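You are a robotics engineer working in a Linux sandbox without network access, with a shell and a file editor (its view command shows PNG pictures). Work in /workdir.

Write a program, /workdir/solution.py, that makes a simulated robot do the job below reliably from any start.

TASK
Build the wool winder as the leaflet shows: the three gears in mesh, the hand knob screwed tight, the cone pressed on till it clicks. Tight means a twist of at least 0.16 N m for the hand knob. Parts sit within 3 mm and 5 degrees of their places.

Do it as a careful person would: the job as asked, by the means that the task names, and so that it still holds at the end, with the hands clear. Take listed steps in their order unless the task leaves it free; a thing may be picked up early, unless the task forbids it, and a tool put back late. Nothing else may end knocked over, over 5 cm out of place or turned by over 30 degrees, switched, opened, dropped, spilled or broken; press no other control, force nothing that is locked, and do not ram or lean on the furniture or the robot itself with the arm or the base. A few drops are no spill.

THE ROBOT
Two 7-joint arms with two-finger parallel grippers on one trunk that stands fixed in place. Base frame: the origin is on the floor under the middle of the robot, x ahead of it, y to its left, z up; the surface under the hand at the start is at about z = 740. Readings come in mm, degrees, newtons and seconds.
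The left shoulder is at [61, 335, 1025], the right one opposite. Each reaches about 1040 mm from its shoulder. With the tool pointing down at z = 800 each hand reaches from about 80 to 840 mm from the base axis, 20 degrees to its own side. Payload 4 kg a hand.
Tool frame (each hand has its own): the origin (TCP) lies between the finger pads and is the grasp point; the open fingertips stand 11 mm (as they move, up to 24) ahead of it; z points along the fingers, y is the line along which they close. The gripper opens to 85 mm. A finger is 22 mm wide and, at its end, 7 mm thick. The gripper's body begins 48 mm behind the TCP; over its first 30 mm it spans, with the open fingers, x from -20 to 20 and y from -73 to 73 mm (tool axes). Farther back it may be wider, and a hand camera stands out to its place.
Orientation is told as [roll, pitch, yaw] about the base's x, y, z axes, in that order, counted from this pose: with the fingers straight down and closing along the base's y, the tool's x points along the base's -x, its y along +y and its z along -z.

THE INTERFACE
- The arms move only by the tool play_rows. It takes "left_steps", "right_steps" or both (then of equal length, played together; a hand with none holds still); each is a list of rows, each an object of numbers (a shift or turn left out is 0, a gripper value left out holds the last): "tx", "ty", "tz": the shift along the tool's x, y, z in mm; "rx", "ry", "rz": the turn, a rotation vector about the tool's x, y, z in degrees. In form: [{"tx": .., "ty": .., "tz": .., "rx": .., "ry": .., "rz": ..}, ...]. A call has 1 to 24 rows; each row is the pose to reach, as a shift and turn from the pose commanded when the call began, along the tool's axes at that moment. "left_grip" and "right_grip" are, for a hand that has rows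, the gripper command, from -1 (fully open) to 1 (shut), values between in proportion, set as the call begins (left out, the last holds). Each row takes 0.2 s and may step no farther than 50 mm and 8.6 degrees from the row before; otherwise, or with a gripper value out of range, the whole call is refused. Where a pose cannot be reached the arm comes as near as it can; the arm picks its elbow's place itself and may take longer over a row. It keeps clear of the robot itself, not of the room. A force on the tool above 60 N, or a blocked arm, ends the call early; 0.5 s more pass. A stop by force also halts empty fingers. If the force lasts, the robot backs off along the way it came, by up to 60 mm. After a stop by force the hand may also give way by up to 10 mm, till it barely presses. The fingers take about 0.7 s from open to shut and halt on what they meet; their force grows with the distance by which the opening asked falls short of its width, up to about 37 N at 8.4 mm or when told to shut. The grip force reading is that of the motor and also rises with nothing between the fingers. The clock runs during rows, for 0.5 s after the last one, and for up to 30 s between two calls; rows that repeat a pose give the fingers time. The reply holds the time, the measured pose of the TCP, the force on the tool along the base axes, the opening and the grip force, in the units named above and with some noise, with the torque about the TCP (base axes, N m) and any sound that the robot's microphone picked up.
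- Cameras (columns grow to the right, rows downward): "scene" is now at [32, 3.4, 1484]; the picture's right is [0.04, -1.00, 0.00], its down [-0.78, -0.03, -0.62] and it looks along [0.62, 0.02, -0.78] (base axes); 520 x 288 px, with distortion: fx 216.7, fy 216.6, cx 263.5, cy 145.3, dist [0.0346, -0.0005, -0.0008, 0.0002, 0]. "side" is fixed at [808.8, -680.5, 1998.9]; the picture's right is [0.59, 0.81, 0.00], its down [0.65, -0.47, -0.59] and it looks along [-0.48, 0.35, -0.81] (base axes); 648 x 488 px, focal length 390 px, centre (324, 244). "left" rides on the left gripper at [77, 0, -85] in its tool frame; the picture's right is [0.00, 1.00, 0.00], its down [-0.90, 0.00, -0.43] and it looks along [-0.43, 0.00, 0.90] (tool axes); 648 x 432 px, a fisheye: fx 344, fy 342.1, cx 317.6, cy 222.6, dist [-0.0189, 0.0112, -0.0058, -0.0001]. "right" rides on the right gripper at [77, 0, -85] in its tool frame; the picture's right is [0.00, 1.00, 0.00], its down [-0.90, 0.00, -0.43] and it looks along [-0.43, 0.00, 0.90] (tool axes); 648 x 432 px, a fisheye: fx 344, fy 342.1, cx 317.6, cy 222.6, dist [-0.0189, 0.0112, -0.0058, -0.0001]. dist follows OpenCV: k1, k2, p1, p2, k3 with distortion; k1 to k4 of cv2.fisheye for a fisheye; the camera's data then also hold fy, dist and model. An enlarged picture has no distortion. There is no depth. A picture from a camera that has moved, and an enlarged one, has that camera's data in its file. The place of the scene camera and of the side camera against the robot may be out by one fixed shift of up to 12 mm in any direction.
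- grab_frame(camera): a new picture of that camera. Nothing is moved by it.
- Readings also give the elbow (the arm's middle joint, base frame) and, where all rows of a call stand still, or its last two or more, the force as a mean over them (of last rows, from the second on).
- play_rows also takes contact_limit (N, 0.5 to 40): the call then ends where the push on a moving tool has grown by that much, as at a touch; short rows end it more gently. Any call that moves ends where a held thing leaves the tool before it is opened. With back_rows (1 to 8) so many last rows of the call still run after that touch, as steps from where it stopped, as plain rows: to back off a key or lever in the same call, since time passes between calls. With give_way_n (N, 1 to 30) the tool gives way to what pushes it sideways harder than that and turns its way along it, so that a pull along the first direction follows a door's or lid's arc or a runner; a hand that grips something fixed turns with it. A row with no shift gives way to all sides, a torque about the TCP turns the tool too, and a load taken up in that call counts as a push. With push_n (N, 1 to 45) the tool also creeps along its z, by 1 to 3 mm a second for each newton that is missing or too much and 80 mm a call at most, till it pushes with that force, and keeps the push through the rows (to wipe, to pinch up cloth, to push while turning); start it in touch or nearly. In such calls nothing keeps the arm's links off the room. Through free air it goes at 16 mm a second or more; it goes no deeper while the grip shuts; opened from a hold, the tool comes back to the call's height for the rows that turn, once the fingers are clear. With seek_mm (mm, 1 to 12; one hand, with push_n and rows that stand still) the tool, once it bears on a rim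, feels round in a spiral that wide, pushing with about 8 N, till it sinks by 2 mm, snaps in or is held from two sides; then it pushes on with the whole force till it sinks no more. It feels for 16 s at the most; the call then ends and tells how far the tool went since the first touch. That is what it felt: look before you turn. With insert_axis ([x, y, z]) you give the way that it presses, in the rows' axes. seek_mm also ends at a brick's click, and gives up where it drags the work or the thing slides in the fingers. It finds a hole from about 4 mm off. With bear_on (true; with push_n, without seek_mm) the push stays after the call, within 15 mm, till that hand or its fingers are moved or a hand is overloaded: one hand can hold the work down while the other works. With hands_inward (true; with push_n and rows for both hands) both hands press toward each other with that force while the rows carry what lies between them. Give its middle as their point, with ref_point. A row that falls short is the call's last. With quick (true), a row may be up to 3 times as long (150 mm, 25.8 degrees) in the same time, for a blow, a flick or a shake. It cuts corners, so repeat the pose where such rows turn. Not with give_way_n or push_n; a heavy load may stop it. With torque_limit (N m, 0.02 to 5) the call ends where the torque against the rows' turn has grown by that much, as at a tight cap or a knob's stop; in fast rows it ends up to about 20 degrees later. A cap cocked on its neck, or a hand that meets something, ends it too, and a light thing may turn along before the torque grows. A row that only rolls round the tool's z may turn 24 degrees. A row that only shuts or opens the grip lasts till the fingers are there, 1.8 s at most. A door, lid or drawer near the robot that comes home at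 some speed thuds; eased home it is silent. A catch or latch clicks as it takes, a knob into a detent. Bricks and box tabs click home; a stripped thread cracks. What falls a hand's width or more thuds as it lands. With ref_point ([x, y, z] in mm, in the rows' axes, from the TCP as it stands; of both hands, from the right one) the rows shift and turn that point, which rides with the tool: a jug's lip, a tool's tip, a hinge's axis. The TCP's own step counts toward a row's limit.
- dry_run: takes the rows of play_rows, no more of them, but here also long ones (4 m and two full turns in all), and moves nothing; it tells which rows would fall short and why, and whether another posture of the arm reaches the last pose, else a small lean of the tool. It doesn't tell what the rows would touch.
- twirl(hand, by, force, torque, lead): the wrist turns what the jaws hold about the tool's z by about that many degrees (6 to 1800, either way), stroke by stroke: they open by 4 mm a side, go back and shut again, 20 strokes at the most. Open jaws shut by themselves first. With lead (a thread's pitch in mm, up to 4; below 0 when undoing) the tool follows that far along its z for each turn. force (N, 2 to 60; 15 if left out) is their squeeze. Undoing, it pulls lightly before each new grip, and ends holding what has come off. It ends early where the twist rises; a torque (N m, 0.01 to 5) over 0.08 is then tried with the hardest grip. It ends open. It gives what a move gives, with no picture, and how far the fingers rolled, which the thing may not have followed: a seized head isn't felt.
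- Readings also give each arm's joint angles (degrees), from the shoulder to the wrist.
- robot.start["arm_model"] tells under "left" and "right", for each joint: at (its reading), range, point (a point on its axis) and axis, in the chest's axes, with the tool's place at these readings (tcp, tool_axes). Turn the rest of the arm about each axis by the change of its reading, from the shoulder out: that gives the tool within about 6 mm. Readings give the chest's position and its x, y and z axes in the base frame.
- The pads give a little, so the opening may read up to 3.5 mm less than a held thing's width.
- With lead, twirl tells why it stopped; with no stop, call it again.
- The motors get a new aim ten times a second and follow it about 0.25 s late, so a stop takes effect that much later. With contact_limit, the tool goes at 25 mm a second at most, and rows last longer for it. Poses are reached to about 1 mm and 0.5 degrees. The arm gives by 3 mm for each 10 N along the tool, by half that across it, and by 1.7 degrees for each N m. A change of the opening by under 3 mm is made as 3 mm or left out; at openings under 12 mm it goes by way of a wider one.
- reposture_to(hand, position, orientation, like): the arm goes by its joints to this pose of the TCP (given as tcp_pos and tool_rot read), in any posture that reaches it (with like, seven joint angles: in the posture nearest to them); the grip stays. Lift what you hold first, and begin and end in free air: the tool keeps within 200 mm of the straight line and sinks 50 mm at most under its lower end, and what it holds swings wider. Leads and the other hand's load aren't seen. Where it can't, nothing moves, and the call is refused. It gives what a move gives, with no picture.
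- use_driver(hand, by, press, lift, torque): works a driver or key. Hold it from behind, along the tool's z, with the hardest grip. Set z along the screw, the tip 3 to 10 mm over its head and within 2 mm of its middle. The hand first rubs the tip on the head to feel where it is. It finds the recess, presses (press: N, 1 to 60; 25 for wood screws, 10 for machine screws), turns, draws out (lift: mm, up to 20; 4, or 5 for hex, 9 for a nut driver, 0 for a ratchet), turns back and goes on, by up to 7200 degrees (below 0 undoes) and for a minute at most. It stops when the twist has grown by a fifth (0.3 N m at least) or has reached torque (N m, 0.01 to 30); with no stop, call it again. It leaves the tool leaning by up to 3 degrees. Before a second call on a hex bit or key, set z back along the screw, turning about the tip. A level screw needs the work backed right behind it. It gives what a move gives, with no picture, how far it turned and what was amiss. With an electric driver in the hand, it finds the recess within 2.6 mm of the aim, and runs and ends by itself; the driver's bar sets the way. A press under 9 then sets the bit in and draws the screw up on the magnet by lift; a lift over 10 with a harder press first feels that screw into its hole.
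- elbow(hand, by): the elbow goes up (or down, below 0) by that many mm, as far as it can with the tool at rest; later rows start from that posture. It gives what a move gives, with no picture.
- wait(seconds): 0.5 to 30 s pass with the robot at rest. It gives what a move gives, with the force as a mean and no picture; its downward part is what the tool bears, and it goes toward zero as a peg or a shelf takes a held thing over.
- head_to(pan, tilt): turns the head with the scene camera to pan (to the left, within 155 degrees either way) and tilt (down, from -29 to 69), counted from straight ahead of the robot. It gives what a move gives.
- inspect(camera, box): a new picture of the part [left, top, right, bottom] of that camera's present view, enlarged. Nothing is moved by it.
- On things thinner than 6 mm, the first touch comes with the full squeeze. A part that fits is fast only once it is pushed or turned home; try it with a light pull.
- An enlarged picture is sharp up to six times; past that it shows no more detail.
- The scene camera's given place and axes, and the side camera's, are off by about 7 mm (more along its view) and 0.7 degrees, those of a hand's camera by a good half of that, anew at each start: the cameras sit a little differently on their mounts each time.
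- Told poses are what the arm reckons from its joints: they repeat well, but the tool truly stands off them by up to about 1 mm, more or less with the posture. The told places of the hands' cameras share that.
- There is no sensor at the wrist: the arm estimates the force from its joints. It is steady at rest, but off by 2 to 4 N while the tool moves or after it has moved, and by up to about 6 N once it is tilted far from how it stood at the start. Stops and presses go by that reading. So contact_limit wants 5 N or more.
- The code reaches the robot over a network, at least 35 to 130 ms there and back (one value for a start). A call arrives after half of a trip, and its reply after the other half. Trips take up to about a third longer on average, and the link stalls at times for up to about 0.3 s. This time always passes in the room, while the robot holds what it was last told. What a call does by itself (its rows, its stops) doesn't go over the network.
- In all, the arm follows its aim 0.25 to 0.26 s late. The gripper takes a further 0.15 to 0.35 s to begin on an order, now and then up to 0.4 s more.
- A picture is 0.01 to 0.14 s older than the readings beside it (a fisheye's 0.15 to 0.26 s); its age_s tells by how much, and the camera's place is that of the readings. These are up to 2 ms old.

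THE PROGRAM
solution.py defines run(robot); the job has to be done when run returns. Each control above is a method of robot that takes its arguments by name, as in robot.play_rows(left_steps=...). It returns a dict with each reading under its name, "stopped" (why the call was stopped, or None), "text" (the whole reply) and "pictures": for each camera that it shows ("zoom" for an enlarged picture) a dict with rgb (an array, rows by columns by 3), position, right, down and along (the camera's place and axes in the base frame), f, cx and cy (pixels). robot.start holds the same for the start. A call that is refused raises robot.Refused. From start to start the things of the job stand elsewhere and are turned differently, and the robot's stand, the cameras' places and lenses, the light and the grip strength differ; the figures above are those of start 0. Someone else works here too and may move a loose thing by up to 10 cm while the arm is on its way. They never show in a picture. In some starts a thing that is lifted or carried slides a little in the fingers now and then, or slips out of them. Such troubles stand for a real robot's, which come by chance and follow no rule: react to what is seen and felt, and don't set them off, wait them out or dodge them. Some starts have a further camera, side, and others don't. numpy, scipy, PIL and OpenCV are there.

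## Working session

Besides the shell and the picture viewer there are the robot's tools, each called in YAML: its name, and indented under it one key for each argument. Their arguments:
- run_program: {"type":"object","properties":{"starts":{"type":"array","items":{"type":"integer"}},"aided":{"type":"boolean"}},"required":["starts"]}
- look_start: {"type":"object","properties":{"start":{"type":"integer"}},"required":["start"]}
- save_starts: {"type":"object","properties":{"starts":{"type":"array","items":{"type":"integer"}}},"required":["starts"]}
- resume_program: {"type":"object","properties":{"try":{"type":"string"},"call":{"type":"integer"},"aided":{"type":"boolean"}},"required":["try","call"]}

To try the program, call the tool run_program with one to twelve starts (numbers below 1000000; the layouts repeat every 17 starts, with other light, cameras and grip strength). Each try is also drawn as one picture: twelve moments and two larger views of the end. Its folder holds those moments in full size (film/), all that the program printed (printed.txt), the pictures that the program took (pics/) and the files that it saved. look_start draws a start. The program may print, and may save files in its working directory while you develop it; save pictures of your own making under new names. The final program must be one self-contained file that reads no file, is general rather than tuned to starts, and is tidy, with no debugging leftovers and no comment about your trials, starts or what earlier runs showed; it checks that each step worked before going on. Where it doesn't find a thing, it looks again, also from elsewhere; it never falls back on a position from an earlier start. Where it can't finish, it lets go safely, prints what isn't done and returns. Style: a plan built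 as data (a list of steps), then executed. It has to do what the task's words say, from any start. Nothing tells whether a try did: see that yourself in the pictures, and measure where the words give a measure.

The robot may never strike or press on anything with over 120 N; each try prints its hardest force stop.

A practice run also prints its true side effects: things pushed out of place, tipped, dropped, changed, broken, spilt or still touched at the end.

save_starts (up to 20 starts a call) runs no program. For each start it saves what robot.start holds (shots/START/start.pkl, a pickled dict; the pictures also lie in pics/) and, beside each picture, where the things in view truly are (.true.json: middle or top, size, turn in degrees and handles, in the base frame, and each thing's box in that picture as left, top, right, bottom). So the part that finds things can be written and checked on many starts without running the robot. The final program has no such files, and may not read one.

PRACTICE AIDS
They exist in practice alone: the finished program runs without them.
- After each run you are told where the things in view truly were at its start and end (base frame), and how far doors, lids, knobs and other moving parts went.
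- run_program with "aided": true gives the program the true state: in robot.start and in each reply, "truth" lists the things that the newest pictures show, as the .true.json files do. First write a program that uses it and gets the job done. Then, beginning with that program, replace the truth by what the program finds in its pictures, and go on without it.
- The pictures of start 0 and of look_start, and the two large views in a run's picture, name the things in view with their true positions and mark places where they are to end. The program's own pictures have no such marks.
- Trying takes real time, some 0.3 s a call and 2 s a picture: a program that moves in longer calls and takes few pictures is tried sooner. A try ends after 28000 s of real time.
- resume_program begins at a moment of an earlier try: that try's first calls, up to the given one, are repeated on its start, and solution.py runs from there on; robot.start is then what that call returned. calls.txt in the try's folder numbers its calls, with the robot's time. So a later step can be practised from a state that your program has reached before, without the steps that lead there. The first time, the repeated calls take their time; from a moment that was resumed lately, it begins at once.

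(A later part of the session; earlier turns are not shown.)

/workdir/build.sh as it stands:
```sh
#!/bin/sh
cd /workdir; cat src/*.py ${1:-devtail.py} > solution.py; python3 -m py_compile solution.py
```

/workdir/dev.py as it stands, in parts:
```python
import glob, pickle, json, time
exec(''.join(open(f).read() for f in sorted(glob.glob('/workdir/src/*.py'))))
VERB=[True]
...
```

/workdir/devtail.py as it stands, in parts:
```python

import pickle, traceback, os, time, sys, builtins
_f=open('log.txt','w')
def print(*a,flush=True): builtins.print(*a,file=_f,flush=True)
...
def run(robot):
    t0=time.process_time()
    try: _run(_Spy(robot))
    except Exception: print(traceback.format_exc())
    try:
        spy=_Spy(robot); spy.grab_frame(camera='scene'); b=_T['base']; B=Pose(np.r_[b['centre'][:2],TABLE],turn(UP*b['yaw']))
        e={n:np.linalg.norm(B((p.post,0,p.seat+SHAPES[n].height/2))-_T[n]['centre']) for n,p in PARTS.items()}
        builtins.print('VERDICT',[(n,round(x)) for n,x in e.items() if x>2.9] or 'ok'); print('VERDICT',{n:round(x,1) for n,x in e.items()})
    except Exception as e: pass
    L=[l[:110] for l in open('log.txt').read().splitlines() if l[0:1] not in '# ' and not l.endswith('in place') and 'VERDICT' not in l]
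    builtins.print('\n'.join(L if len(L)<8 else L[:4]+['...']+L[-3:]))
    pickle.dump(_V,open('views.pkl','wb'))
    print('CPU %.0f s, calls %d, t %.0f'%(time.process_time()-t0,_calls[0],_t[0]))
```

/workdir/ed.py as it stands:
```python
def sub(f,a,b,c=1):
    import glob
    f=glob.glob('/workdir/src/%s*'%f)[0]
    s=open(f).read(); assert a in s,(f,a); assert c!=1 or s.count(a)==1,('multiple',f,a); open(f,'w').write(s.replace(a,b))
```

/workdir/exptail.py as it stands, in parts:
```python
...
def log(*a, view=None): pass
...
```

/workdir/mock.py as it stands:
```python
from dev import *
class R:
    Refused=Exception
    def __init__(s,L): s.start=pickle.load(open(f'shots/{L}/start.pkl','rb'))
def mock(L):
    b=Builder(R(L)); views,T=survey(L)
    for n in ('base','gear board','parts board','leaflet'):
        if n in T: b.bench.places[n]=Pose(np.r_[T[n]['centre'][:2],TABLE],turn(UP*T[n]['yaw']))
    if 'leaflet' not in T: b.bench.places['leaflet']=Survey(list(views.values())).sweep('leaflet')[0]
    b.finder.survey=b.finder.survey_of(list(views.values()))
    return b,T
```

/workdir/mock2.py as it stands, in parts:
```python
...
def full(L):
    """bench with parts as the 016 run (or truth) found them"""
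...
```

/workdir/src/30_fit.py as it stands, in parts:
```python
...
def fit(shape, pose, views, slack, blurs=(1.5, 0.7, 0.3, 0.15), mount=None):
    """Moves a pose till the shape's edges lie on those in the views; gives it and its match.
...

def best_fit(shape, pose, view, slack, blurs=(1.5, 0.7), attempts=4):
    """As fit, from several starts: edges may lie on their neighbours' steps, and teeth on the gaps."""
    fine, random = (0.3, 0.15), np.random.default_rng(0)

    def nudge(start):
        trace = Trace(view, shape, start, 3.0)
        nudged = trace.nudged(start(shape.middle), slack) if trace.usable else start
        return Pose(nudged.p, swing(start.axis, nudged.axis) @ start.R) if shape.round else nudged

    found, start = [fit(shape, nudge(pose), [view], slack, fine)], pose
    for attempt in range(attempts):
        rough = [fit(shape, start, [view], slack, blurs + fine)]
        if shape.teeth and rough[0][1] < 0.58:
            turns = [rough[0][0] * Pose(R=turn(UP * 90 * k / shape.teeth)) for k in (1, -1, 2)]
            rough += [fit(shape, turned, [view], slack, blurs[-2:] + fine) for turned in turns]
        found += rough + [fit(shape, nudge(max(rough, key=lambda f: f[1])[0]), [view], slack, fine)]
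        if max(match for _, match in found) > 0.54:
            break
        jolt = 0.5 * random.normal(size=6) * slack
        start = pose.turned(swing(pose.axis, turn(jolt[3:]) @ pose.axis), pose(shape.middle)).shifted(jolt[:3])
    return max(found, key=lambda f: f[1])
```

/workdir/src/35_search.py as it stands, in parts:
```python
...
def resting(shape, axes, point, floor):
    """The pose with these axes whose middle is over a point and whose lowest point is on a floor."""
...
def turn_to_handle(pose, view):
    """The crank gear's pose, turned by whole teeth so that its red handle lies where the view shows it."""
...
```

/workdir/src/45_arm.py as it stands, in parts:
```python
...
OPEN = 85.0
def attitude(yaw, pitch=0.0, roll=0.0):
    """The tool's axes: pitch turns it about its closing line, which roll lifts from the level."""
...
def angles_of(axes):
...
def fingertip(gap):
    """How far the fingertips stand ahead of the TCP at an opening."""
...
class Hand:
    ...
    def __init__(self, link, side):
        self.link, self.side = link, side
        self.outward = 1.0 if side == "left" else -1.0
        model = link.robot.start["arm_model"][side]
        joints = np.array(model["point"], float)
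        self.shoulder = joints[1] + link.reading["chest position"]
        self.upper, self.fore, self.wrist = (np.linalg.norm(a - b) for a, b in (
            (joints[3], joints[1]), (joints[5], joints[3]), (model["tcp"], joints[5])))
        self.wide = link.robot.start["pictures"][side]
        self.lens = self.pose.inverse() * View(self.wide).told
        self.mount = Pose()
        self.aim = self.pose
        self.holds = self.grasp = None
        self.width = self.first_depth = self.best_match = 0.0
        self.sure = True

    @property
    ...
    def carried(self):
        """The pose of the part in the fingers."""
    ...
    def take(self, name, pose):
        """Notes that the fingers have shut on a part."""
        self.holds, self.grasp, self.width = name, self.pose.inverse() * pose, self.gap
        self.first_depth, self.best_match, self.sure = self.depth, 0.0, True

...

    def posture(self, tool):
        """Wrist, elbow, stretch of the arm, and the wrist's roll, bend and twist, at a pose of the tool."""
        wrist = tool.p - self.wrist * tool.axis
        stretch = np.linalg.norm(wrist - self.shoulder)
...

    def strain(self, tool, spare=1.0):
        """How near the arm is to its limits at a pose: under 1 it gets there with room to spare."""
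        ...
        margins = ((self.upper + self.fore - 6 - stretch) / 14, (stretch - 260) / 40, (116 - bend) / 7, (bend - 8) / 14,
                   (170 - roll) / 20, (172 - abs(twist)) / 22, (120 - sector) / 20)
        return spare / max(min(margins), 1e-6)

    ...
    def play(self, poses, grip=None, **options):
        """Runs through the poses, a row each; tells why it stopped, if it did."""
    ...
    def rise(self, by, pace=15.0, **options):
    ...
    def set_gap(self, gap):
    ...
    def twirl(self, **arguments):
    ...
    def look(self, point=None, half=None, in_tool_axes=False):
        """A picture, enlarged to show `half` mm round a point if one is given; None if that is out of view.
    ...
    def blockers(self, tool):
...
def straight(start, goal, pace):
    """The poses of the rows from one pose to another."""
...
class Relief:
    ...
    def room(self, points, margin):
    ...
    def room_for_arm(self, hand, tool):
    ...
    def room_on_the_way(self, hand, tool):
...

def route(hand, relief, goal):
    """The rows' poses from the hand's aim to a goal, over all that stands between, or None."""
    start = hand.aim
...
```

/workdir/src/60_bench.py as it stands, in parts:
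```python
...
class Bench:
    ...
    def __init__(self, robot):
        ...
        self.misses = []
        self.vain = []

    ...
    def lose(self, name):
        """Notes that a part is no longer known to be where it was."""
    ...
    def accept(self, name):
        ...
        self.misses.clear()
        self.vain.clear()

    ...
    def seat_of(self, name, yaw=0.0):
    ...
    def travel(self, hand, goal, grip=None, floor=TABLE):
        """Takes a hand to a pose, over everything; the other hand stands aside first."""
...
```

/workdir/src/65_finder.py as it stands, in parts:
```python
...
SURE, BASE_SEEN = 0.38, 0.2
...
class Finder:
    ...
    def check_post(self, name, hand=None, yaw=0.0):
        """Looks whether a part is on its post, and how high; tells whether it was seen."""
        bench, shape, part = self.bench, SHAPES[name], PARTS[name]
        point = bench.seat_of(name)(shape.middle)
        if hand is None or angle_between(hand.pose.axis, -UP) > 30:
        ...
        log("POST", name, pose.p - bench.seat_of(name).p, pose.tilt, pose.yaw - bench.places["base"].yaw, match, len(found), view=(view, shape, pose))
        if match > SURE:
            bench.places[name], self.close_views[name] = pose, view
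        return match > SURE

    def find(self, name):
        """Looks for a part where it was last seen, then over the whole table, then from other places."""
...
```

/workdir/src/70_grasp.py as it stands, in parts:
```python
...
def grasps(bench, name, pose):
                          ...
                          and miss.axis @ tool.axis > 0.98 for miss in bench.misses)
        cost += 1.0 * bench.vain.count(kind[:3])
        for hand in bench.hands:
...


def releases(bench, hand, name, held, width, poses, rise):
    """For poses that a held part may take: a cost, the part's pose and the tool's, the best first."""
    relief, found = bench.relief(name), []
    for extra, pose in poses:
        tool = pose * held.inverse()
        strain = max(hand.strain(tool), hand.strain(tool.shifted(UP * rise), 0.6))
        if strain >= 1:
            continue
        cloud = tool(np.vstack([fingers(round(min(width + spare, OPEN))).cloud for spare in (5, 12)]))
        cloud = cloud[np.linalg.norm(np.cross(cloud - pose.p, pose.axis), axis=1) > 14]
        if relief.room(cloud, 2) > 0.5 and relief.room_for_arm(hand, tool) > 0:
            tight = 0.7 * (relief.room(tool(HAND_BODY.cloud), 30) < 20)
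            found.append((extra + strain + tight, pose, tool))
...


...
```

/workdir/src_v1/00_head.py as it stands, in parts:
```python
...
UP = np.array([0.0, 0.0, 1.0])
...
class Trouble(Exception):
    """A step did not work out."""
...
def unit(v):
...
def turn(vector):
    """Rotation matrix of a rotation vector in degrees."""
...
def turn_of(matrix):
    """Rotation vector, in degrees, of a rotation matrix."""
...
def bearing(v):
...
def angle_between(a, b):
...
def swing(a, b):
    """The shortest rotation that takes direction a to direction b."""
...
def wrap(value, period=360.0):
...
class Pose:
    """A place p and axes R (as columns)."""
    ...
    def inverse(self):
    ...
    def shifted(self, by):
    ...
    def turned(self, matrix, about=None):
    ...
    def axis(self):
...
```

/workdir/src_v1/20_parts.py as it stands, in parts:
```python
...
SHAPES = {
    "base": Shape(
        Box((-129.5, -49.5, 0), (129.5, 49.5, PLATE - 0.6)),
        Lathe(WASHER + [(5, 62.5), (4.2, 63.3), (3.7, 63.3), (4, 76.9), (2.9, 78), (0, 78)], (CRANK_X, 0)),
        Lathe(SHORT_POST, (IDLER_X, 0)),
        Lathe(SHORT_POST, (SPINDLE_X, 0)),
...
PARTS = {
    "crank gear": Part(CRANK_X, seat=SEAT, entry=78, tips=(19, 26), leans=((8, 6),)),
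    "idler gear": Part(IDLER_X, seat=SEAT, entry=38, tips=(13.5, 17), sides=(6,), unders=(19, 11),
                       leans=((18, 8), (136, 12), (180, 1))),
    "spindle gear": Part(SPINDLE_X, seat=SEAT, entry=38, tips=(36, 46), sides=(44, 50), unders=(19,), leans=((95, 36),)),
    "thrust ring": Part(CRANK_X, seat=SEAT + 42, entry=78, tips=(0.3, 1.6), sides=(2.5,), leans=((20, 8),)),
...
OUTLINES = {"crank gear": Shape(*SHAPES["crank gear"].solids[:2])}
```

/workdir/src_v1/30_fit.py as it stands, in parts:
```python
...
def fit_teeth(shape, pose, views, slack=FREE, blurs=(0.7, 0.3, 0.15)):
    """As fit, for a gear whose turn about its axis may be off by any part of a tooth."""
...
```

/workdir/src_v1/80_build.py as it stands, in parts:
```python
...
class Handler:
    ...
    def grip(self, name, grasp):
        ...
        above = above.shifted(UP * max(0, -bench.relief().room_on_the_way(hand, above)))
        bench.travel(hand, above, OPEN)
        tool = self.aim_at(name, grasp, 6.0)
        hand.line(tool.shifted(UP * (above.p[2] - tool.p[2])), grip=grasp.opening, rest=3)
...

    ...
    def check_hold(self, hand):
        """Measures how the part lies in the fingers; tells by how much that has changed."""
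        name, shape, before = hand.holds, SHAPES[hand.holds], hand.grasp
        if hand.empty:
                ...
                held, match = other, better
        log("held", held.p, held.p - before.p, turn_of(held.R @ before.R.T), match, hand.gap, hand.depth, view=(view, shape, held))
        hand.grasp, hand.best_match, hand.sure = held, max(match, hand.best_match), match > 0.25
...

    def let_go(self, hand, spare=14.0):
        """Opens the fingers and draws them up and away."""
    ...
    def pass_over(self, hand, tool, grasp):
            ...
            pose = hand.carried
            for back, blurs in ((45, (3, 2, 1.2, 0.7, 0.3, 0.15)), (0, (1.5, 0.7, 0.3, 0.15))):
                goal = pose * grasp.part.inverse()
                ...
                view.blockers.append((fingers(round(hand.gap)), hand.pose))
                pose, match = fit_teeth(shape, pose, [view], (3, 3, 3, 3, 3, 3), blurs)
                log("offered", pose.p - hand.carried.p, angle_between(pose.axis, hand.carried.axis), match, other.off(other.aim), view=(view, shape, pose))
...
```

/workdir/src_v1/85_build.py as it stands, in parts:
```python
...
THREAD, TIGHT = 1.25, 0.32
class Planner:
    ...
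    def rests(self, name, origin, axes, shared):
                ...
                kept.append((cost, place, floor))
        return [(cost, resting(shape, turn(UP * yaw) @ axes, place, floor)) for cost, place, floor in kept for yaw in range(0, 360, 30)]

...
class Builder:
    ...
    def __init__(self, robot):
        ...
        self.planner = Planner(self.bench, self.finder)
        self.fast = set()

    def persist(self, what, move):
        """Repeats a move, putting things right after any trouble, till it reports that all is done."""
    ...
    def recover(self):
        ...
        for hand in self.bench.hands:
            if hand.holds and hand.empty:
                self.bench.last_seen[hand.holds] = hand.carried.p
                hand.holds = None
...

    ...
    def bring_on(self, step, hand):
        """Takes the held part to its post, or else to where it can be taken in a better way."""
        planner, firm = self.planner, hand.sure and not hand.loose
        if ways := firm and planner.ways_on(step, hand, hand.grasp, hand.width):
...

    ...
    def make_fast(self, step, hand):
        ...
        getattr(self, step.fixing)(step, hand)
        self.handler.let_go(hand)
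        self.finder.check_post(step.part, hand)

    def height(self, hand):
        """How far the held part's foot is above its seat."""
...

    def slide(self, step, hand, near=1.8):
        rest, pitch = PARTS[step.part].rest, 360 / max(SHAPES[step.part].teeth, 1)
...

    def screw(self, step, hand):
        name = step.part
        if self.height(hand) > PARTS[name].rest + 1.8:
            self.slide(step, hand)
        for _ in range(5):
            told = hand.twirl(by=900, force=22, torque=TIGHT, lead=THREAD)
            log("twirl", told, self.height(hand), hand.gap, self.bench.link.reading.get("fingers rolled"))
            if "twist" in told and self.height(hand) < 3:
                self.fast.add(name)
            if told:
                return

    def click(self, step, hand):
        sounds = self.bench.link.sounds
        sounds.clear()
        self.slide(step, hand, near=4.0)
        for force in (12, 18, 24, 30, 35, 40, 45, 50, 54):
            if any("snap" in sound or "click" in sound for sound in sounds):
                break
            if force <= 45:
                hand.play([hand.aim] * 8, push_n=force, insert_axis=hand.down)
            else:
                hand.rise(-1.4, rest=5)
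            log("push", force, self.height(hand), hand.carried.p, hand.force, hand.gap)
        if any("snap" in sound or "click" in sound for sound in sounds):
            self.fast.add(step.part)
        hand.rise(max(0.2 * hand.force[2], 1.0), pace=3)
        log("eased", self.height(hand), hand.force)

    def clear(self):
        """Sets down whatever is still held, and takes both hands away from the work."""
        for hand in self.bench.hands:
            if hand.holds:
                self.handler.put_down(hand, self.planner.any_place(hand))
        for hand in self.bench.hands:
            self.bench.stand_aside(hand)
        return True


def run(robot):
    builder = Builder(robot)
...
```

View /workdir/v/a.png

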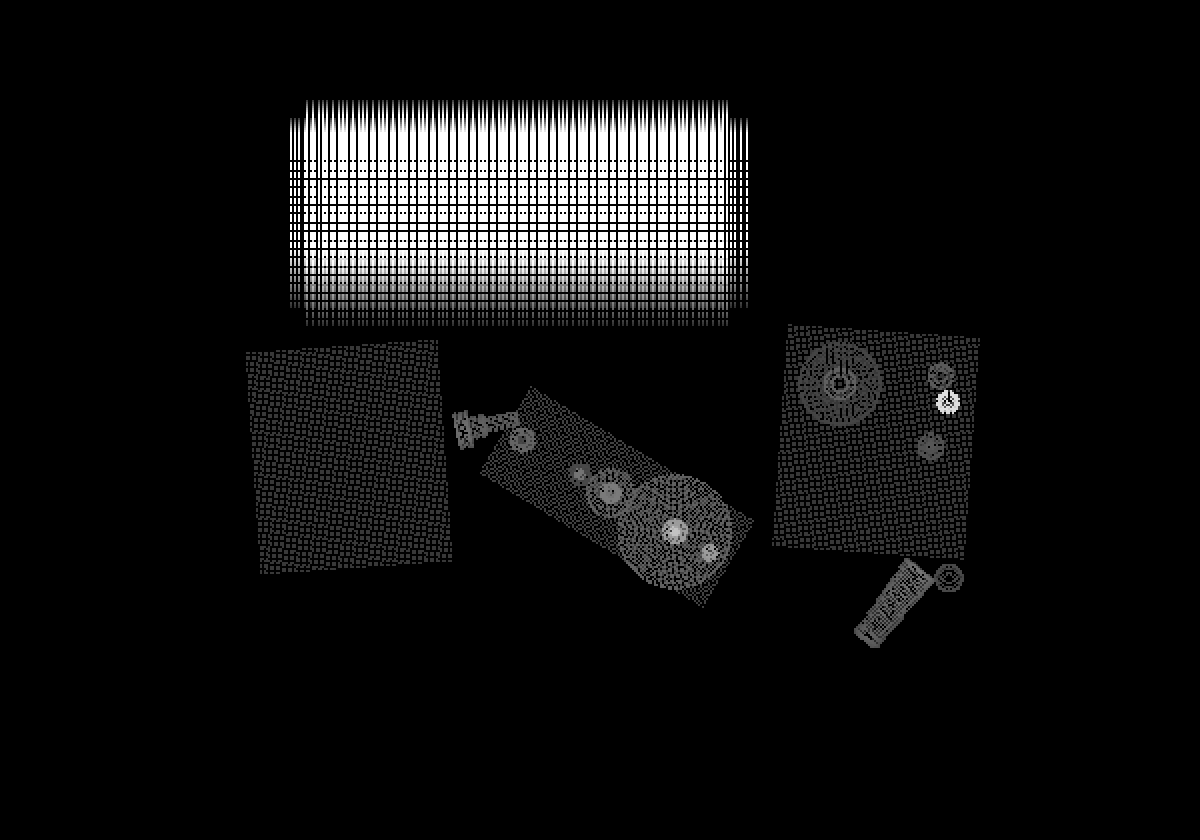

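```bash
cd /workdir; for s in 0 1 3 4 8 13; do echo == $s; awk '/platter: in place/{f=1} f' runs/016_start$s/log.txt | grep -E "lower|push|eased|POST|!|seek|cone:" | head -14 | cut -c1-150; done
```

```text
== 0
#129 c204 t572 lower 1.91 [ 0.2 -3.2  3.3] 32.8 stopped in row 11 (right hand): the force on the tool change 
#130 c205 t575 push 12 1.8 [601.13 -23.07 806.8 ] [-1.6 -3.6 12. ] 32.8 
#131 c206 t577 push 18 1.66 [601.14 -23.14 806.66] [-2.7 -3.8 16.7] 32.8 
#132 c207 t579 push 24 1.55 [601.39 -23.29 806.55] [-4.7 -4.3 23.5] 32.8 
#133 c208 t582 push 30 1.55 [601.83 -23.35 806.55] [-6.3 -5.1 29.3] 32.8 
   ! play_rows ['heard: snap']
#134 c209 t584 push 35 0.74 [601.55 -23.83 805.74] [-6.6 -4.5 34.1] 32.8 
#135 c210 t586 eased 0.71 [-4.9 -4.4 25.2] 
#136 c215 t596 POST winding cone [-0.24  0.24 -0.15] 0.43 -90.5 0.79 0.48  |err [ 0. -1. -0.] tilt 0
winding cone: in place
#146 c235 t631 lower 1.27 [-0.4 -0.7  0.5] 21.6 stopped in row 13 (right hand): the force on the tool change 
#147 c239 t636 POST yarn guide [ 0.47 -0.18  2.85] 0.41 45.41 0.76 0.46  |err [ 1. -1.  2.] tilt 0
#152 c249 t662 lower 2.43 [-0.5  0.1 -1.6] 22.0 stopped in row 5 (left hand): the force on the tool changed  
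#153 c250 t679 seek 1.44 [-2.5  4.9  7.9] 21.6 
== 1
   ! play_rows ['stopped in row 12 (right hand): the held thing left the tool; the commanded pose is now the measured one']
winding cone: the right hand was stopped on its way: stopped in row 12 (right hand): the held thing left the tool; the commanded pose is now the measu
#146 c221 t578 lower 1.43 [-2.6  2.3  2. ] 33.1 stopped in row 11 (right hand): the force on the tool change 
#147 c222 t580 push 12 1.3 [528.62 -13.75 806.3 ] [-3.8  0.8 11.7] 33.1 
#148 c223 t583 push 18 1.26 [528.53 -13.48 806.26] [-4.2 -0.2 16.7] 33.1 
#149 c224 t585 push 24 1.21 [528.41 -13.22 806.21] [-5.1 -1.2 23. ] 33.1 
#150 c225 t587 push 30 1.12 [528.53 -13.18 806.12] [-6.1 -2.6 30.5] 33.1 
   ! play_rows ['heard: snap']
#151 c226 t589 push 35 0.14 [527.94 -13.02 805.14] [-7.3 -3.  34.1] 33.1 
#152 c227 t591 eased 0.09 [-5.2 -0.3 24.2] 
#153 c232 t600 POST winding cone [-0.23  0.07  0.47] 0.46 -14.76 0.78 0.52  |err [ 1. -0.  0.] tilt 0
winding cone: in place
#163 c250 t628 lower 2.62 [-1.  -0.6  1.9] 21.6 stopped in row 11 (right hand): the force on the tool change 
#164 c251 t646 seek 2.13 [ 0.8  1.2 10. ] 21.6 
== 3
#145 c219 t579 lower 1.45 [-3.3  2.5  9.8] 33.7 None 
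#146 c220 t581 push 12 1.35 [554.91 -49.79 806.35] [-3.6  2.3 11.6] 33.7 
#147 c221 t583 push 18 1.28 [555.02 -49.63 806.28] [-4.5  1.2 17.8] 33.7 
#148 c222 t586 push 24 1.2 [554.99 -49.44 806.2 ] [-5.7  0.  24.2] 33.7 
   ! play_rows ['heard: snap']
#149 c223 t588 push 30 -0.16 [554.46 -49.68 804.84] [-8.3 -1.  29.6] 33.7 
#150 c224 t590 eased -0.07 [-6.4  0.6 21.5] 
#151 c229 t599 POST winding cone [ 0.   -0.28  0.12] 0.23 -29.27 0.79 0.5  |err [1. 0. 0.] tilt 0
winding cone: in place
#161 c248 t634 lower 0.76 [ 4.5 -1.6 -1.8] 21.9 stopped in row 13 (right hand): the force on the tool change 
#162 c253 t644 POST yarn guide [0.5  1.62 3.2 ] 0.07 -210.81 0.75 0.63  |err [1. 1. 3.] tilt 0
#167 c260 t657 lower 2.82 [0.4 1.1 1. ] 21.9 stopped in row 3 (right hand): the force on the tool changed 
#168 c261 t674 seek 1.82 [-2.   1.1  8.8] 21.9 
#169 c262 t676 lower 1.72 [1.2 0.  0.9] 21.9 stopped in row 4 (right hand): the force on the tool changed 
== 4
#241 c358 t852 lower 1.25 [1.9 1.3 1.8] 33.2 stopped in row 11 (right hand): the force on the tool change 
#242 c359 t854 push 12 1.11 [620.36 -85.41 806.11] [-0.5 -0.5 12.1] 33.2 
#243 c360 t857 push 18 1.05 [620.38 -85.24 806.05] [-2.  -1.8 18. ] 33.2 
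   ! play_rows ['heard: snap']
#244 c361 t859 push 24 0.39 [619.82 -85.19 805.39] [-3.6 -2.8 24.6] 33.2 
#245 c362 t861 eased 0.37 [-1.9 -1.4 17.2] 
#246 c367 t870 POST winding cone [-0.24 -0.02  0.14] 0.2 104.84 0.67 0.44  |err [0. 0. 0.] tilt 0
winding cone: in place
#256 c382 t899 lower -3.94 [1.5 1.1 0.9] 21.9 None 
#262 c394 t914 lower -3.83 [1.3 1.1 0.5] 21.9 None 
#267 c404 t927 lower -3.82 [ 1.9 -0.1  1.3] 21.9 None 
#271 c412 t939 lower -3.82 [2.4 0.3 0.8] 21.9 None 
#275 c420 t950 lower -3.1 [1.8 1.4 0.6] 21.9 None 
#279 c428 t962 lower -3.68 [ 1.8  1.  -0.1] 21.9 None 
== 8
#133 c205 t580 lower 1.58 [-2.9  1.  -0.7] 33.2 stopped in row 12 (right hand): the force on the tool change 
#134 c206 t582 push 12 1.4 [489.02  61.72 806.4 ] [-4.3 -1.2 11.3] 33.2 
   ! play_rows ['heard: snap']
#135 c207 t585 push 18 0.22 [488.71  61.74 805.22] [-5.2 -2.9 17. ] 33.2 
#136 c208 t586 eased 0.2 [-4.5 -3.1 12.7] 
#137 c216 t605 POST winding cone [0.25 0.   0.34] 0.13 300.89 0.71 0.4  |err [-1.  0.  0.] tilt 0
winding cone: in place
#147 c238 t640 lower 18.66 [-1.4  0.6  0. ] 21.5 stopped in row 5 (right hand): the force on the tool changed 
#148 c239 t647 seek 2.67 [-1.8  0.   0.4] 21.5 
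#149 c240 t648 lower 2.66 [-1.6 -0.8  0.6] 21.5 stopped in row 4 (right hand): the force on the tool changed 
#150 c241 t665 seek 2.08 [-1.1  0.7  4.6] 21.5 
#151 c242 t667 lower 2.07 [-2.4  0.4  0.4] 21.5 stopped in row 4 (right hand): the force on the tool changed 
#157 c252 t679 lower 2.28 [-2.5 -0.4  0. ] 21.5 stopped in row 12 (right hand): the force on the tool change 
#158 c253 t696 seek 1.28 [-3.9  0.3  4.6] 21.5 
== 13
#243 c322 t732 lower 1.73 [0.  0.2 0.6] 30.8 stopped in row 11 (right hand): the force on the tool change 
#244 c323 t734 push 12 1.63 [ 611.65 -181.69  806.63] [-2.7 -0.9 11.3] 30.8 
#245 c324 t736 push 18 1.63 [ 611.96 -181.86  806.63] [-3.  -0.9 17.2] 30.8 
#246 c325 t738 push 24 1.53 [ 612.47 -182.15  806.53] [-5.  -1.5 24.4] 30.8 
#247 c326 t740 push 30 1.04 [ 614.49 -183.31  806.04] [-4.6 -2.9 30.1] 30.8 
   ! play_rows ['heard: snap']
#248 c327 t743 push 35 0.24 [ 614.39 -182.99  805.24] [-7.1 -3.4 34.3] 30.8 
#249 c328 t744 eased 0.24 [-5.4 -3.1 25.5] 
#250 c332 t750 POST winding cone [ 0.41 -0.27  0.53] 0.35 -120.06 0.57 0.38  |err [ 0. -1.  1.] tilt 0
winding cone: in place
#259 c347 t774 lower 2.74 [ 1.3 -0.7  0.7] 21.6 stopped in row 13 (right hand): the force on the tool change 
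#260 c348 t791 seek 1.75 [3.3 3.7 6. ] 21.6 
#261 c349 t792 lower 1.75 [0.2 0.1 1.7] 21.6 stopped in row 5 (right hand): the force on the tool changed 
#262 c353 t797 POST yarn guide [ 2.1  -1.43  4.19] 0.12 -73.0 0.7 0.5  |err [ 1. -1.  4.] tilt 0
```

```bash
cd /workdir; grep -hE " lower | seek " runs/016_start{0,1,3,8,13}/log.txt | cut -c1-75 | awk '{print $4,$5,$6,$7,$8,$9,$10,$11,$12}' | head -70 | paste - - | column -t -s$'\t'
```

```text
bash: column: command not found
```

```bash
cd /workdir; python3 - <<'E'
from ed import sub
import re
sub('70',"cost += 1.0 * bench.vain.count(kind[:3])","cost += 0.45 * bench.used.count(kind[:3])")
sub('60',"self.vain = []","self.used = []"); sub('60',"self.vain.clear()","self.used.clear()")
sub('70','''def releases(bench, hand, name, held, width, poses, rise):
    """For poses that a held part may take: a cost, the part's pose and the tool's, the best first."""
    relief, found = bench.relief(name), []
    for extra, pose in poses:
        tool = pose * held.inverse()
        strain = max(hand.strain(tool), hand.strain(tool.shifted(UP * rise), 0.6))
        if strain >= 1:
            continue
''','''def releases(bench, hand, name, held, width, poses, rise):
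    """For poses that a held part may take: a cost, the part's pose and the tool's, the best first.

    A grasp that is only planned has to leave more to spare than the one that the hand has.
    """
    relief, found, planned = bench.relief(name), [], held is not hand.grasp
    for extra, pose in poses:
        tool = pose * held.inverse()
        strain = max(hand.strain(tool), hand.strain(tool.shifted(UP * rise), 0.6))
        if strain >= (1 if planned else 1.5):
            continue
''')
sub('70','''        if relief.room(cloud, 2) > 0.5 and relief.room_for_arm(hand, tool) > 0:''',
'''        if relief.room(cloud, 2) > (0.5 if planned else -0.7) and relief.room_for_arm(hand, tool) > (3 if planned else -1):''')
# ---------------- handler
sub('80','''        bench.travel(hand, above, OPEN)
''','''        bench.used.append(grasp.kind[:3])
        bench.travel(hand, above, OPEN)
''')
s=open('src/80_build.py').read()
i=s.index('        name, shape, before = hand.holds'); j=s.index('        log("held"')
s=s[:i]+'''        shape, slack = SHAPES[hand.holds], (2, 0.6, 2, 1.5, 4, 5)
        view = not hand.empty and hand.look(hand.carried(shape.middle), shape.size + 10, in_tool_axes=True)
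        if not view:
            raise Trouble("it has slipped out of the fingers")
        view.blockers, before = view.blockers[:1], hand.grasp
        held, match = fit(shape, before, [view], slack, (0.8, 0.3, 0.15))
        if match < max(0.9 * hand.best_match, 0.56):
            other, better = best_fit(shape, before, view, slack, (1.5, 0.8), attempts=2)
            if better < max(0.8 * hand.best_match, 0.48):
                pivot = UP * (fingertip(hand.gap) - 10)
                starts = [before.turned(turn((0, swung, 0)), pivot).shifted(hand.pose.R.T @ UP * -sunk)
                          for swung in (0, 12, -12, 26, -26) for sunk in (0, 5, 11)]
                far = max((fit(shape, start, [view], (4, 1, 4, 3, 10, 8), (3, 2, 1.2, 0.7, 0.3)) for start in starts), key=match_of)
                other, better = max((other, better), best_fit(shape, far[0], view, slack, attempts=1), key=match_of)
            log("  slid?", match, better, other.p - before.p, turn_of(other.R @ before.R.T))
            if better > match + 0.04:
                held, match = other, better
'''+s[j:]
s=s.replace("for back, blurs in ((45, (3, 2, 1.2, 0.7, 0.3, 0.15)), (0, (1.5, 0.7, 0.3, 0.15))):","for back, blurs in ((45, (3, 2, 1.2, 0.7)), (0, (1.5, 0.7))):")
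s=s.replace("fit_teeth(shape, pose, [view], (3, 3, 3, 3, 3, 3), blurs)","best_fit(shape, pose, view, (3, 3, 3, 3, 3, 3), blurs)")
open('src/80_build.py','w').write(s)
import glob
for f in glob.glob('src/*.py'):
    s=open(f).read(); s=re.sub(r'(max\([^\n]*), key=lambda f: f\[1\]\)',r'\1, key=match_of)',s); open(f,'w').write(s)
sub('30','def best_fit(','''def match_of(fitted):
    return fitted[1]


def best_fit(''')
sub('45','''        self.width = self.first_depth = self.best_match = 0.0
''','''        self.width = self.first_depth = self.best_match = 0.0
        self.troubles = 0
''')
sub('45','self.first_depth, self.best_match, self.sure = self.depth, 0.0, True','self.first_depth, self.best_match, self.sure, self.troubles = self.depth, 0.0, True, 0')
# ---------------- route
s=open('src/45_arm.py').read()
i=s.index('def route(')
s=s[:i]+'''def tracks(hand, start, goal):
    """Ways from one pose to another: direct, with the tool pointing down between them, and by the wrist's joints."""
    def through(keys):
        track = [keys[0]]
        for a, b in zip(keys, keys[1:]):
            count = max(1, math.ceil(np.linalg.norm((b - a)[:3]) / 25), math.ceil(np.linalg.norm((b - a)[3:]) / 7))
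            track.extend(np.linspace(a, b, count + 1)[1:])
        return track

    first, last = angles_of(start.R), angles_of(goal.R)
    inward = [hand.shoulder + (pose.p - hand.shoulder) * (0.8, 0.8, 1) for pose in (start, goal)]
    for places in ((), (start.p, goal.p), inward):
        for way in sorted((wrap(last[0] - first[0]) + extra for extra in (0, 360, -360)), key=abs):
            yaws = (first[0], first[0] + way)
            keys = [np.r_[start.p, first], *(np.r_[p, yaw, 0, 0] for p, yaw in zip(places, yaws)), np.r_[goal.p, yaws[1], last[1:]]]
            yield [Pose(key[:3], attitude(*key[3:])) for key in through(keys)]
    ends = [np.r_[wrist, angles] for wrist, _, _, *angles in map(hand.posture, (start, goal))]
    plain = [np.r_[hand.shoulder + unit((end[:3] - hand.shoulder) * (1, 1, 0)) * 520 + UP * 230, 0, 80, end[5]] for end in ends]
    for keys in (ends, [ends[0], *plain, ends[1]]):
        yield [hand.tool_at(key[:3], *key[3:]) for key in through(keys)]


def route(hand, relief, goal):
    """The rows' poses from the hand's aim to a goal, over all that stands between, or None."""
    start = hand.aim
    allowed = max(1.0, *(1.2 * hand.strain(end, 0.3) for end in (start, goal)))
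    for poses in tracks(hand, start, goal):
        needed = np.array([pose.p[2] - min(relief.room_on_the_way(hand, pose), 0) for pose in poses])
        arch = np.minimum(np.maximum.accumulate(needed), np.maximum.accumulate(needed[::-1])[::-1])
        arch = np.maximum.reduce([arch, np.r_[arch[0], arch[:-1]], np.r_[arch[1:], arch[-1]]])
        poses = [pose.shifted(UP * (z - pose.p[2])) for pose, z in zip(poses, arch)]
        angles = np.array([hand.posture(pose)[3:] for pose in poses])
        if max(hand.strain(pose, 0.3) for pose in poses) < allowed and np.abs(np.diff(angles, axis=0)).max() < 90:
            stops = [start] + poses + [goal]
            return [row for a, b in zip(stops, stops[1:]) for row in straight(a, b, 35)]
    return None
'''
i=s.index('    def posture(self'); j=s.index('    def strain(self')
s=s[:i]+'''    def arm_to(self, wrist):
        """The elbow's place and the way of its hinge, for a place of the wrist."""
        stretch = np.linalg.norm(wrist - self.shoulder)
        line = (wrist - self.shoulder) / stretch
        along = min((self.upper ** 2 - self.fore ** 2 + stretch ** 2) / (2 * stretch), self.upper - 1)
        out = turn(line * -self.outward * self.SWIVEL) @ unit(UP - line * line[2])
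        return self.shoulder + line * along + out * math.sqrt(max(self.upper ** 2 - along ** 2, 1)), np.cross(out, line)

    def posture(self, tool):
        """Wrist, elbow, stretch of the arm, and the wrist's roll, bend and twist, at a pose of the tool."""
        wrist = tool.p - self.wrist * tool.axis
        elbow, elbow_hinge = self.arm_to(wrist)
        forearm = unit(wrist - elbow)
        hinge = np.cross(forearm, tool.axis)
        roll = math.copysign(angle_between(hinge, elbow_hinge), np.cross(elbow_hinge, hinge) @ forearm)
        return (wrist, elbow, np.linalg.norm(wrist - self.shoulder), roll, angle_between(forearm, tool.axis),
                wrap(270 - bearing(hinge @ tool.R)))

    def tool_at(self, wrist, roll, bend, twist):
        """The pose of the tool in a posture."""
        elbow, elbow_hinge = self.arm_to(wrist)
        forearm = unit(wrist - elbow)
        hinge = turn(forearm * roll) @ elbow_hinge
        along = turn(hinge * bend) @ forearm
        return Pose(wrist + self.wrist * along, np.c_[hinge, np.cross(along, hinge), along] @ turn(UP * (twist - 270)))

'''+s[j:]
s=s.replace("(170 - roll) / 20","(170 - abs(roll)) / 20")
open('src/45_arm.py','w').write(s)
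# ---------------- builder
sub('85','''        return [(cost, resting(shape, turn(UP * yaw) @ axes, place, floor)) for cost, place, floor in kept for yaw in range(0, 360, 30)]''',
'''        drops = (0, 3, 7) if shape.height < 26 else (0,)
        return [(cost + drop / 2, resting(shape, turn(UP * yaw) @ axes, place, floor + drop))
                for cost, place, floor in kept for yaw in range(0, 360, 30) for drop in drops]''')
sub('85','''            if hand.holds and hand.empty:
''','''            hand.troubles += 1
            if hand.holds and hand.empty:
''')
sub('85','planner, firm = self.planner, hand.sure and not hand.loose','planner, firm = self.planner, hand.sure and not hand.loose and hand.troubles < 3')
sub('85','''        self.handler.let_go(hand)
        self.finder.check_post(step.part, hand)
''','''        yaw = hand.carried.yaw - self.bench.places["base"].yaw
        self.handler.let_go(hand)
        self.bench.lose(step.part)
        self.finder.check_post(step.part, hand, yaw)
''')
s=open('src/85_build.py').read()
i=s.index('    def screw(self'); j=s.index('    def clear(self')
s=s[:i]+'''    def screw(self, step, hand):
        name = step.part
        if name in self.fast:
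            self.fast.remove(name)
            hand.twirl(by=-500, force=30, lead=-THREAD)
            hand.set_gap(0)
        if self.height(hand) > PARTS[name].rest + 1.8:
            self.slide(step, hand)
        for _ in range(6):
            told = hand.twirl(by=600, force=22, torque=TIGHT, lead=THREAD)
            log("twirl", told, self.height(hand), hand.carried.p - self.bench.seat_of(name).p, hand.carried.tilt, hand.gap, self.bench.link.reading.get("fingers rolled"))
            if "twist" in told:
                self.fast.add(name)
            if told or self.height(hand) < -2.5:
                return
            upright = Pose(self.bench.seat_of(name).p + UP * self.height(hand), swing(hand.carried.axis, UP) @ hand.carried.R)
            hand.line(upright * hand.grasp.inverse(), contact_limit=8)

    def click(self, step, hand):
        sounds = self.bench.link.sounds
        sounds.clear()

        def clicked():
            return any("snap" in sound or "click" in sound for sound in sounds)

        self.slide(step, hand, near=4.0)
        for force in (12, 18, 24, 30, 35, 40, 45, 50, 54, 58):
            if clicked() or hand.force[2] > 54:
                break
            if force <= 45:
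                hand.play([hand.aim] * 8, push_n=force, insert_axis=hand.down)
            else:
                hand.rise(-2.0, rest=5)
            log("push", force, self.height(hand), hand.carried.p, hand.force, hand.gap)
        self.pushes += 1
        if clicked() or self.pushes > 2:
            self.fast.add(step.part)
        for _ in range(8):
            if hand.force[2] > 8:
                hand.rise(0.15 * hand.force[2] + 0.5, pace=3)
                log("eased", self.height(hand), hand.force)

'''+s[j:]
s=s.replace("        self.fast = set()\n","        self.fast = set()\n        self.pushes = 0\n")
s=s.replace("def slide(self, step, hand, near=1.8):","def slide(self, step, hand, near=2.5):")
open('src/85_build.py','w').write(s)
sub('65','''        bench, shape, part = self.bench, SHAPES[name], PARTS[name]
        point = bench.seat_of''','''        bench, shape, part = self.bench, OUTLINES.get(name, SHAPES[name]), PARTS[name]
        point = bench.seat_of''')
sub('65','''        if match > SURE:
            bench.places[name], self.close_views[name] = pose, view
        return match > SURE
''','''        if match > SURE:
            bench.places[name] = turn_to_handle(pose, view) if name == "crank gear" else pose
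            self.close_views[name] = view
        return match > SURE
''')
E
grep -n "fit_teeth\|FREE" src/*.py; python3 - <<'E'
from mock2 import *
b,T=full(7); be=b.bench
rng=np.random.default_rng(0)
for h in be.hands:
    for _ in range(3):
        t=Pose((500,100*h.outward,850),attitude(*rng.uniform(-100,100,3)*(1,.8,.2))); p=h.posture(t); u=h.tool_at(p[0],*p[3:]); print(np.abs(u.p-t.p).max().round(6),np.abs(u.R-t.R).max().round(6))
E
grep "NO ROUTE" runs/016_start*/log.txt | cut -c1-200 | head -5
```

```text
0.0 0.0
0.0 0.0
0.0 0.0
0.0 0.0
0.0 0.0
0.0 0.0
runs/016_start7/log.txt:#317 c317 t803 NO ROUTE right [ 724.   -338.34  801.46] [127.72  -5.13   0.04] [419.86 -63.17 863.14] [-108.8    90.11   -0.19] 
runs/016_start7/log.txt:#319 c320 t815 NO ROUTE right [ 596.5 -337.6 1154.6] [-100.3    0.1   -0.2] [419.86 -63.17 863.14] [-108.8    90.11   -0.19] 
runs/016_start7/log.txt:#321 c323 t818 NO ROUTE right [ 596.3 -337.2 1154.4] [-100.3    0.1    0.1] [419.86 -63.17 863.14] [-108.8    90.11   -0.19] 
runs/016_start7/log.txt:#322 c323 t818 NO ROUTE right [ 596.3 -337.2 1154.4] [-100.3    0.1    0.1] [419.86 -63.17 863.14] [-108.8    90.11   -0.19] 
runs/016_start7/log.txt:#324 c326 t822 NO ROUTE right [ 596.4 -337.2 1154.5] [-100.4   -0.1    0.3] [419.86 -63.17 863.14] [-108.8    90.11   -0.19] 
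```

```bash
cd /workdir; python3 - <<'E'
from ed import sub
sub('85','height is not None and height < 1.8 and','height is not None and height < 2.3 and')
sub('60','and -3 < z <','and -4 < z <')
E
python3 - <<'E'
from mock2 import *
b,T=full(7); be=b.bench; h=be.hands[1]
h.aim=Pose((724,-338.3,801.5),attitude(127.7,-5.1,0)); goal=Pose((419.86,-63.17,863.14),attitude(-108.8,90.1,-0.2))
print(h.posture(goal)[2:],h.strain(goal))
t=time.time(); r=route(h,be.relief(),goal); print(time.time()-t, r and len(r))
for p in r[::4]: print(p.p.round(),p.axis.round(2),np.round(h.posture(p)[2:]))
E
for s in 0 1 3 8 13 7 10; do awk '/ grasp /{n=$5" "$6} / lower | seek /{printf "%s %s %s; ", n,$4,$5} END{print ""}' runs/016_start$s/log.txt | sed 's/ gear//g;s/yarn guide.*//' | cut -c1-420; done
```

```text
(np.float64(310.03633632410134), 101.00541520180764, 76.76134117072377, 150.53764526669147) 1.0250506187868134
0.32200026512145996 46
[ 724. -338.  801.] [-0.05  0.07 -1.  ] [690. -16.  78.  57.]
[ 626. -285.  801.] [-0.25  0.24 -0.94] [650.  -5.  78.  66.]
[ 543. -235.  819.] [-0.39  0.4  -0.83] [610.   5.  79.  75.]
[ 475. -190.  846.] [-0.49  0.55 -0.68] [571.  16.  79.  83.]
[ 423. -150.  878.] [-0.53  0.68 -0.51] [532.  27.  79.  92.]
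[ 388. -115.  909.] [-0.52  0.79 -0.33] [494.  37.  78. 101.]
[370. -88. 936.] [-0.46  0.87 -0.17] [457.  48.  78. 109.]
[366. -67. 951.] [-0.35  0.94 -0.02] [422.  59.  77. 117.]
[375. -55. 953.] [-0.19  0.98  0.07] [390.  69.  77. 125.]
[391. -50. 951.] [-0.02  0.99  0.12] [358.  80.  77. 134.]
[408. -52. 932.] [0.16 0.98 0.09] [326.  91.  77. 144.]
[420. -63. 891.] [0.32 0.95 0.  ] [296. 102.  76. 153.]
crank lower 0.27; idler lower 9.07; idler lower 0.37; spindle lower 0.19; thrust ring lower 0.0; hand knob lower 12.32; hand knob seek 6.72; hand knob lower 6.72; platter right lower -0.28; winding cone lower 1.91; 
crank lower 0.67; idler lower 0.69; spindle lower -0.19; thrust ring lower 5.03; thrust ring seek 1.14; thrust ring lower 1.14; hand knob lower 7.66; platter right lower 0.16; winding cone lower 1.43; 
crank lower 0.74; idler lower 0.66; spindle lower -0.02; thrust ring lower -0.18; hand knob lower 7.23; platter right lower 0.02; winding cone lower 1.45; 
crank lower 0.36; idler lower 0.37; spindle lower -0.03; thrust ring lower 0.26; hand knob lower 7.01; platter right lower -0.31; winding cone lower 1.58; 
crank lower 0.03; idler lower 0.31; spindle lower -0.85; thrust ring lower -0.47; hand knob lower 7.01; platter right lower -0.09; winding cone lower 1.73; 
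crank lower -0.1; idler lower 0.21; spindle lower -0.44; thrust ring lower -0.23; hand knob lower 13.26; hand knob seek 6.97; hand knob lower 6.97; platter right lower -0.32; winding cone lower 1.1; 
crank lower -0.05; idler lower 0.02; spindle lower -0.05; thrust ring lower 5.26; thrust ring seek -0.26; thrust ring lower -0.24; hand knob lower 6.33; 
```

```bash
cd /workdir; python3 - <<'E'
s=open('devtail.py').read()
s=s.replace("import pickle, traceback,","import resource, pickle, traceback,")
s=s.replace("print('CPU %.0f s, calls %d, t %.0f'%(time.process_time()-t0,_calls[0],_t[0]))","print('CPU %.0f s, calls %d, t %.0f, rss %d MB'%(time.process_time()-t0,_calls[0],_t[0],resource.getrusage(0).ru_maxrss/1024))")
open('devtail.py','w').write(s)
E
./build.sh; python3 -m pyflakes solution.py 2>&1 | head
```

```text
python3.13: No module named pyflakes
```

run_program:
  starts: [12,16]
  aided: true

```text
start 12: the program ran to its end; ended at 198 s after 84 calls; force stops 0; side effects: none; picture: runs/018_start12/film.png
truly, at the start (base frame, mm): winder base middle [542.0, -18.0, 779.0], turned 59.0 degrees; large crank gear middle [608.0, 324.0, 769.0], turned -32.0 degrees; idler gear middle [488.0, 308.0, 760.0], turned -96.0 degrees; spindle gear middle [613.0, 111.0, 759.0], turned -168.0 degrees; thrust ring middle [593.0, -332.0, 757.0], turned -94.0 degrees; platter middle [655.0, -241.0, 758.0], turned -94.0 degrees; yarn guide middle [637.0, -349.0, 789.0], turned -130.0 degrees; hand knob middle [461.0, -350.0, 748.0], turned -41.0 degrees; winding cone middle [433.0, -295.0, 756.0], turned 45.0 degrees; winder parts board middle [597.0, -277.0, 752.0], turned -94.0 degrees; gear board middle [582.0, 250.0, 744.0], turned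 -86.0 degrees; wool winder leaflet middle [825.0, 81.0, 873.0], turned -90.0 degrees
truly, at the end (base frame, mm): winder base middle [542.0, -18.0, 779.0], turned 59.0 degrees; large crank gear middle [507.0, -76.0, 777.0], turned 59.0 degrees; idler gear middle [488.0, 308.0, 760.0], turned -96.0 degrees; spindle gear middle [613.0, 111.0, 759.0], turned -168.0 degrees; thrust ring middle [593.0, -332.0, 757.0], turned -94.0 degrees; platter middle [655.0, -241.0, 758.0], turned -94.0 degrees; yarn guide middle [637.0, -349.0, 789.0], turned -130.0 degrees; hand knob middle [461.0, -350.0, 748.0], turned -41.0 degrees; winding cone middle [433.0, -295.0, 756.0], turned 45.0 degrees; winder parts board middle [597.0, -277.0, 752.0], turned -94.0 degrees; wool winder leaflet middle [825.0, 81.0, 873.0], turned -90.0 degrees; gear board middle [582.0, 250.0, 744.0], turned -86.0 degrees
VERDICT [('idler gear', 325), ('spindle gear', 107), ('thrust ring', 274), ('hand knob', 285), ('platter', 278), ('winding cone', 353), ('yarn guide', 428)]
Traceback (most recent call last):
AttributeError: 'Teeth' object has no attribute 'least'

start 16: the program ran to its end; ended at 222 s after 95 calls; force stops 0; side effects: none; picture: runs/018_start16/film.png
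truly, at the start (base frame, mm): winder base middle [734.0, 43.0, 779.0], turned -82.0 degrees; large crank gear middle [738.0, 301.0, 769.0], turned 126.0 degrees; idler gear middle [605.0, 340.0, 760.0], turned 79.0 degrees; spindle gear middle [608.0, 241.0, 778.0], turned -19.0 degrees; thrust ring middle [704.0, -290.0, 757.0], turned -86.0 degrees; platter middle [729.0, -196.0, 758.0], turned 105.0 degrees; yarn guide middle [747.0, -323.0, 789.0], turned -6.0 degrees; hand knob middle [527.0, -236.0, 748.0], turned 123.0 degrees; winding cone middle [638.0, -194.0, 793.0], turned -86.0 degrees; gear board middle [698.0, 308.0, 744.0], turned -99.0 degrees; winder parts board middle [701.0, -235.0, 752.0], turned -86.0 degrees
truly, at the end (base frame, mm): winder base middle [734.0, 43.0, 779.0], turned -82.0 degrees; large crank gear middle [725.0, 111.0, 777.0], turned -82.0 degrees; idler gear middle [605.0, 340.0, 760.0], turned 79.0 degrees; spindle gear middle [608.0, 241.0, 778.0], turned -19.0 degrees; thrust ring middle [704.0, -290.0, 757.0], turned -86.0 degrees; platter middle [729.0, -196.0, 758.0], turned 105.0 degrees; yarn guide middle [747.0, -323.0, 789.0], turned -6.0 degrees; hand knob middle [527.0, -236.0, 748.0], turned 123.0 degrees; winding cone middle [638.0, -194.0, 793.0], turned -86.0 degrees; wool winder leaflet middle [955.0, 107.0, 873.0], turned -86.0 degrees; gear board middle [698.0, 308.0, 744.0], turned -99.0 degrees; winder parts board middle [701.0, -235.0, 752.0], turned -86.0 degrees
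VERDICT [('idler gear', 331), ('spindle gear', 275), ('thrust ring', 403), ('hand knob', 403), ('platter', 200), ('winding cone', 226), ('yarn guide', 257)]
Traceback (most recent call last):
AttributeError: 'Teeth' object has no attribute 'least'
```

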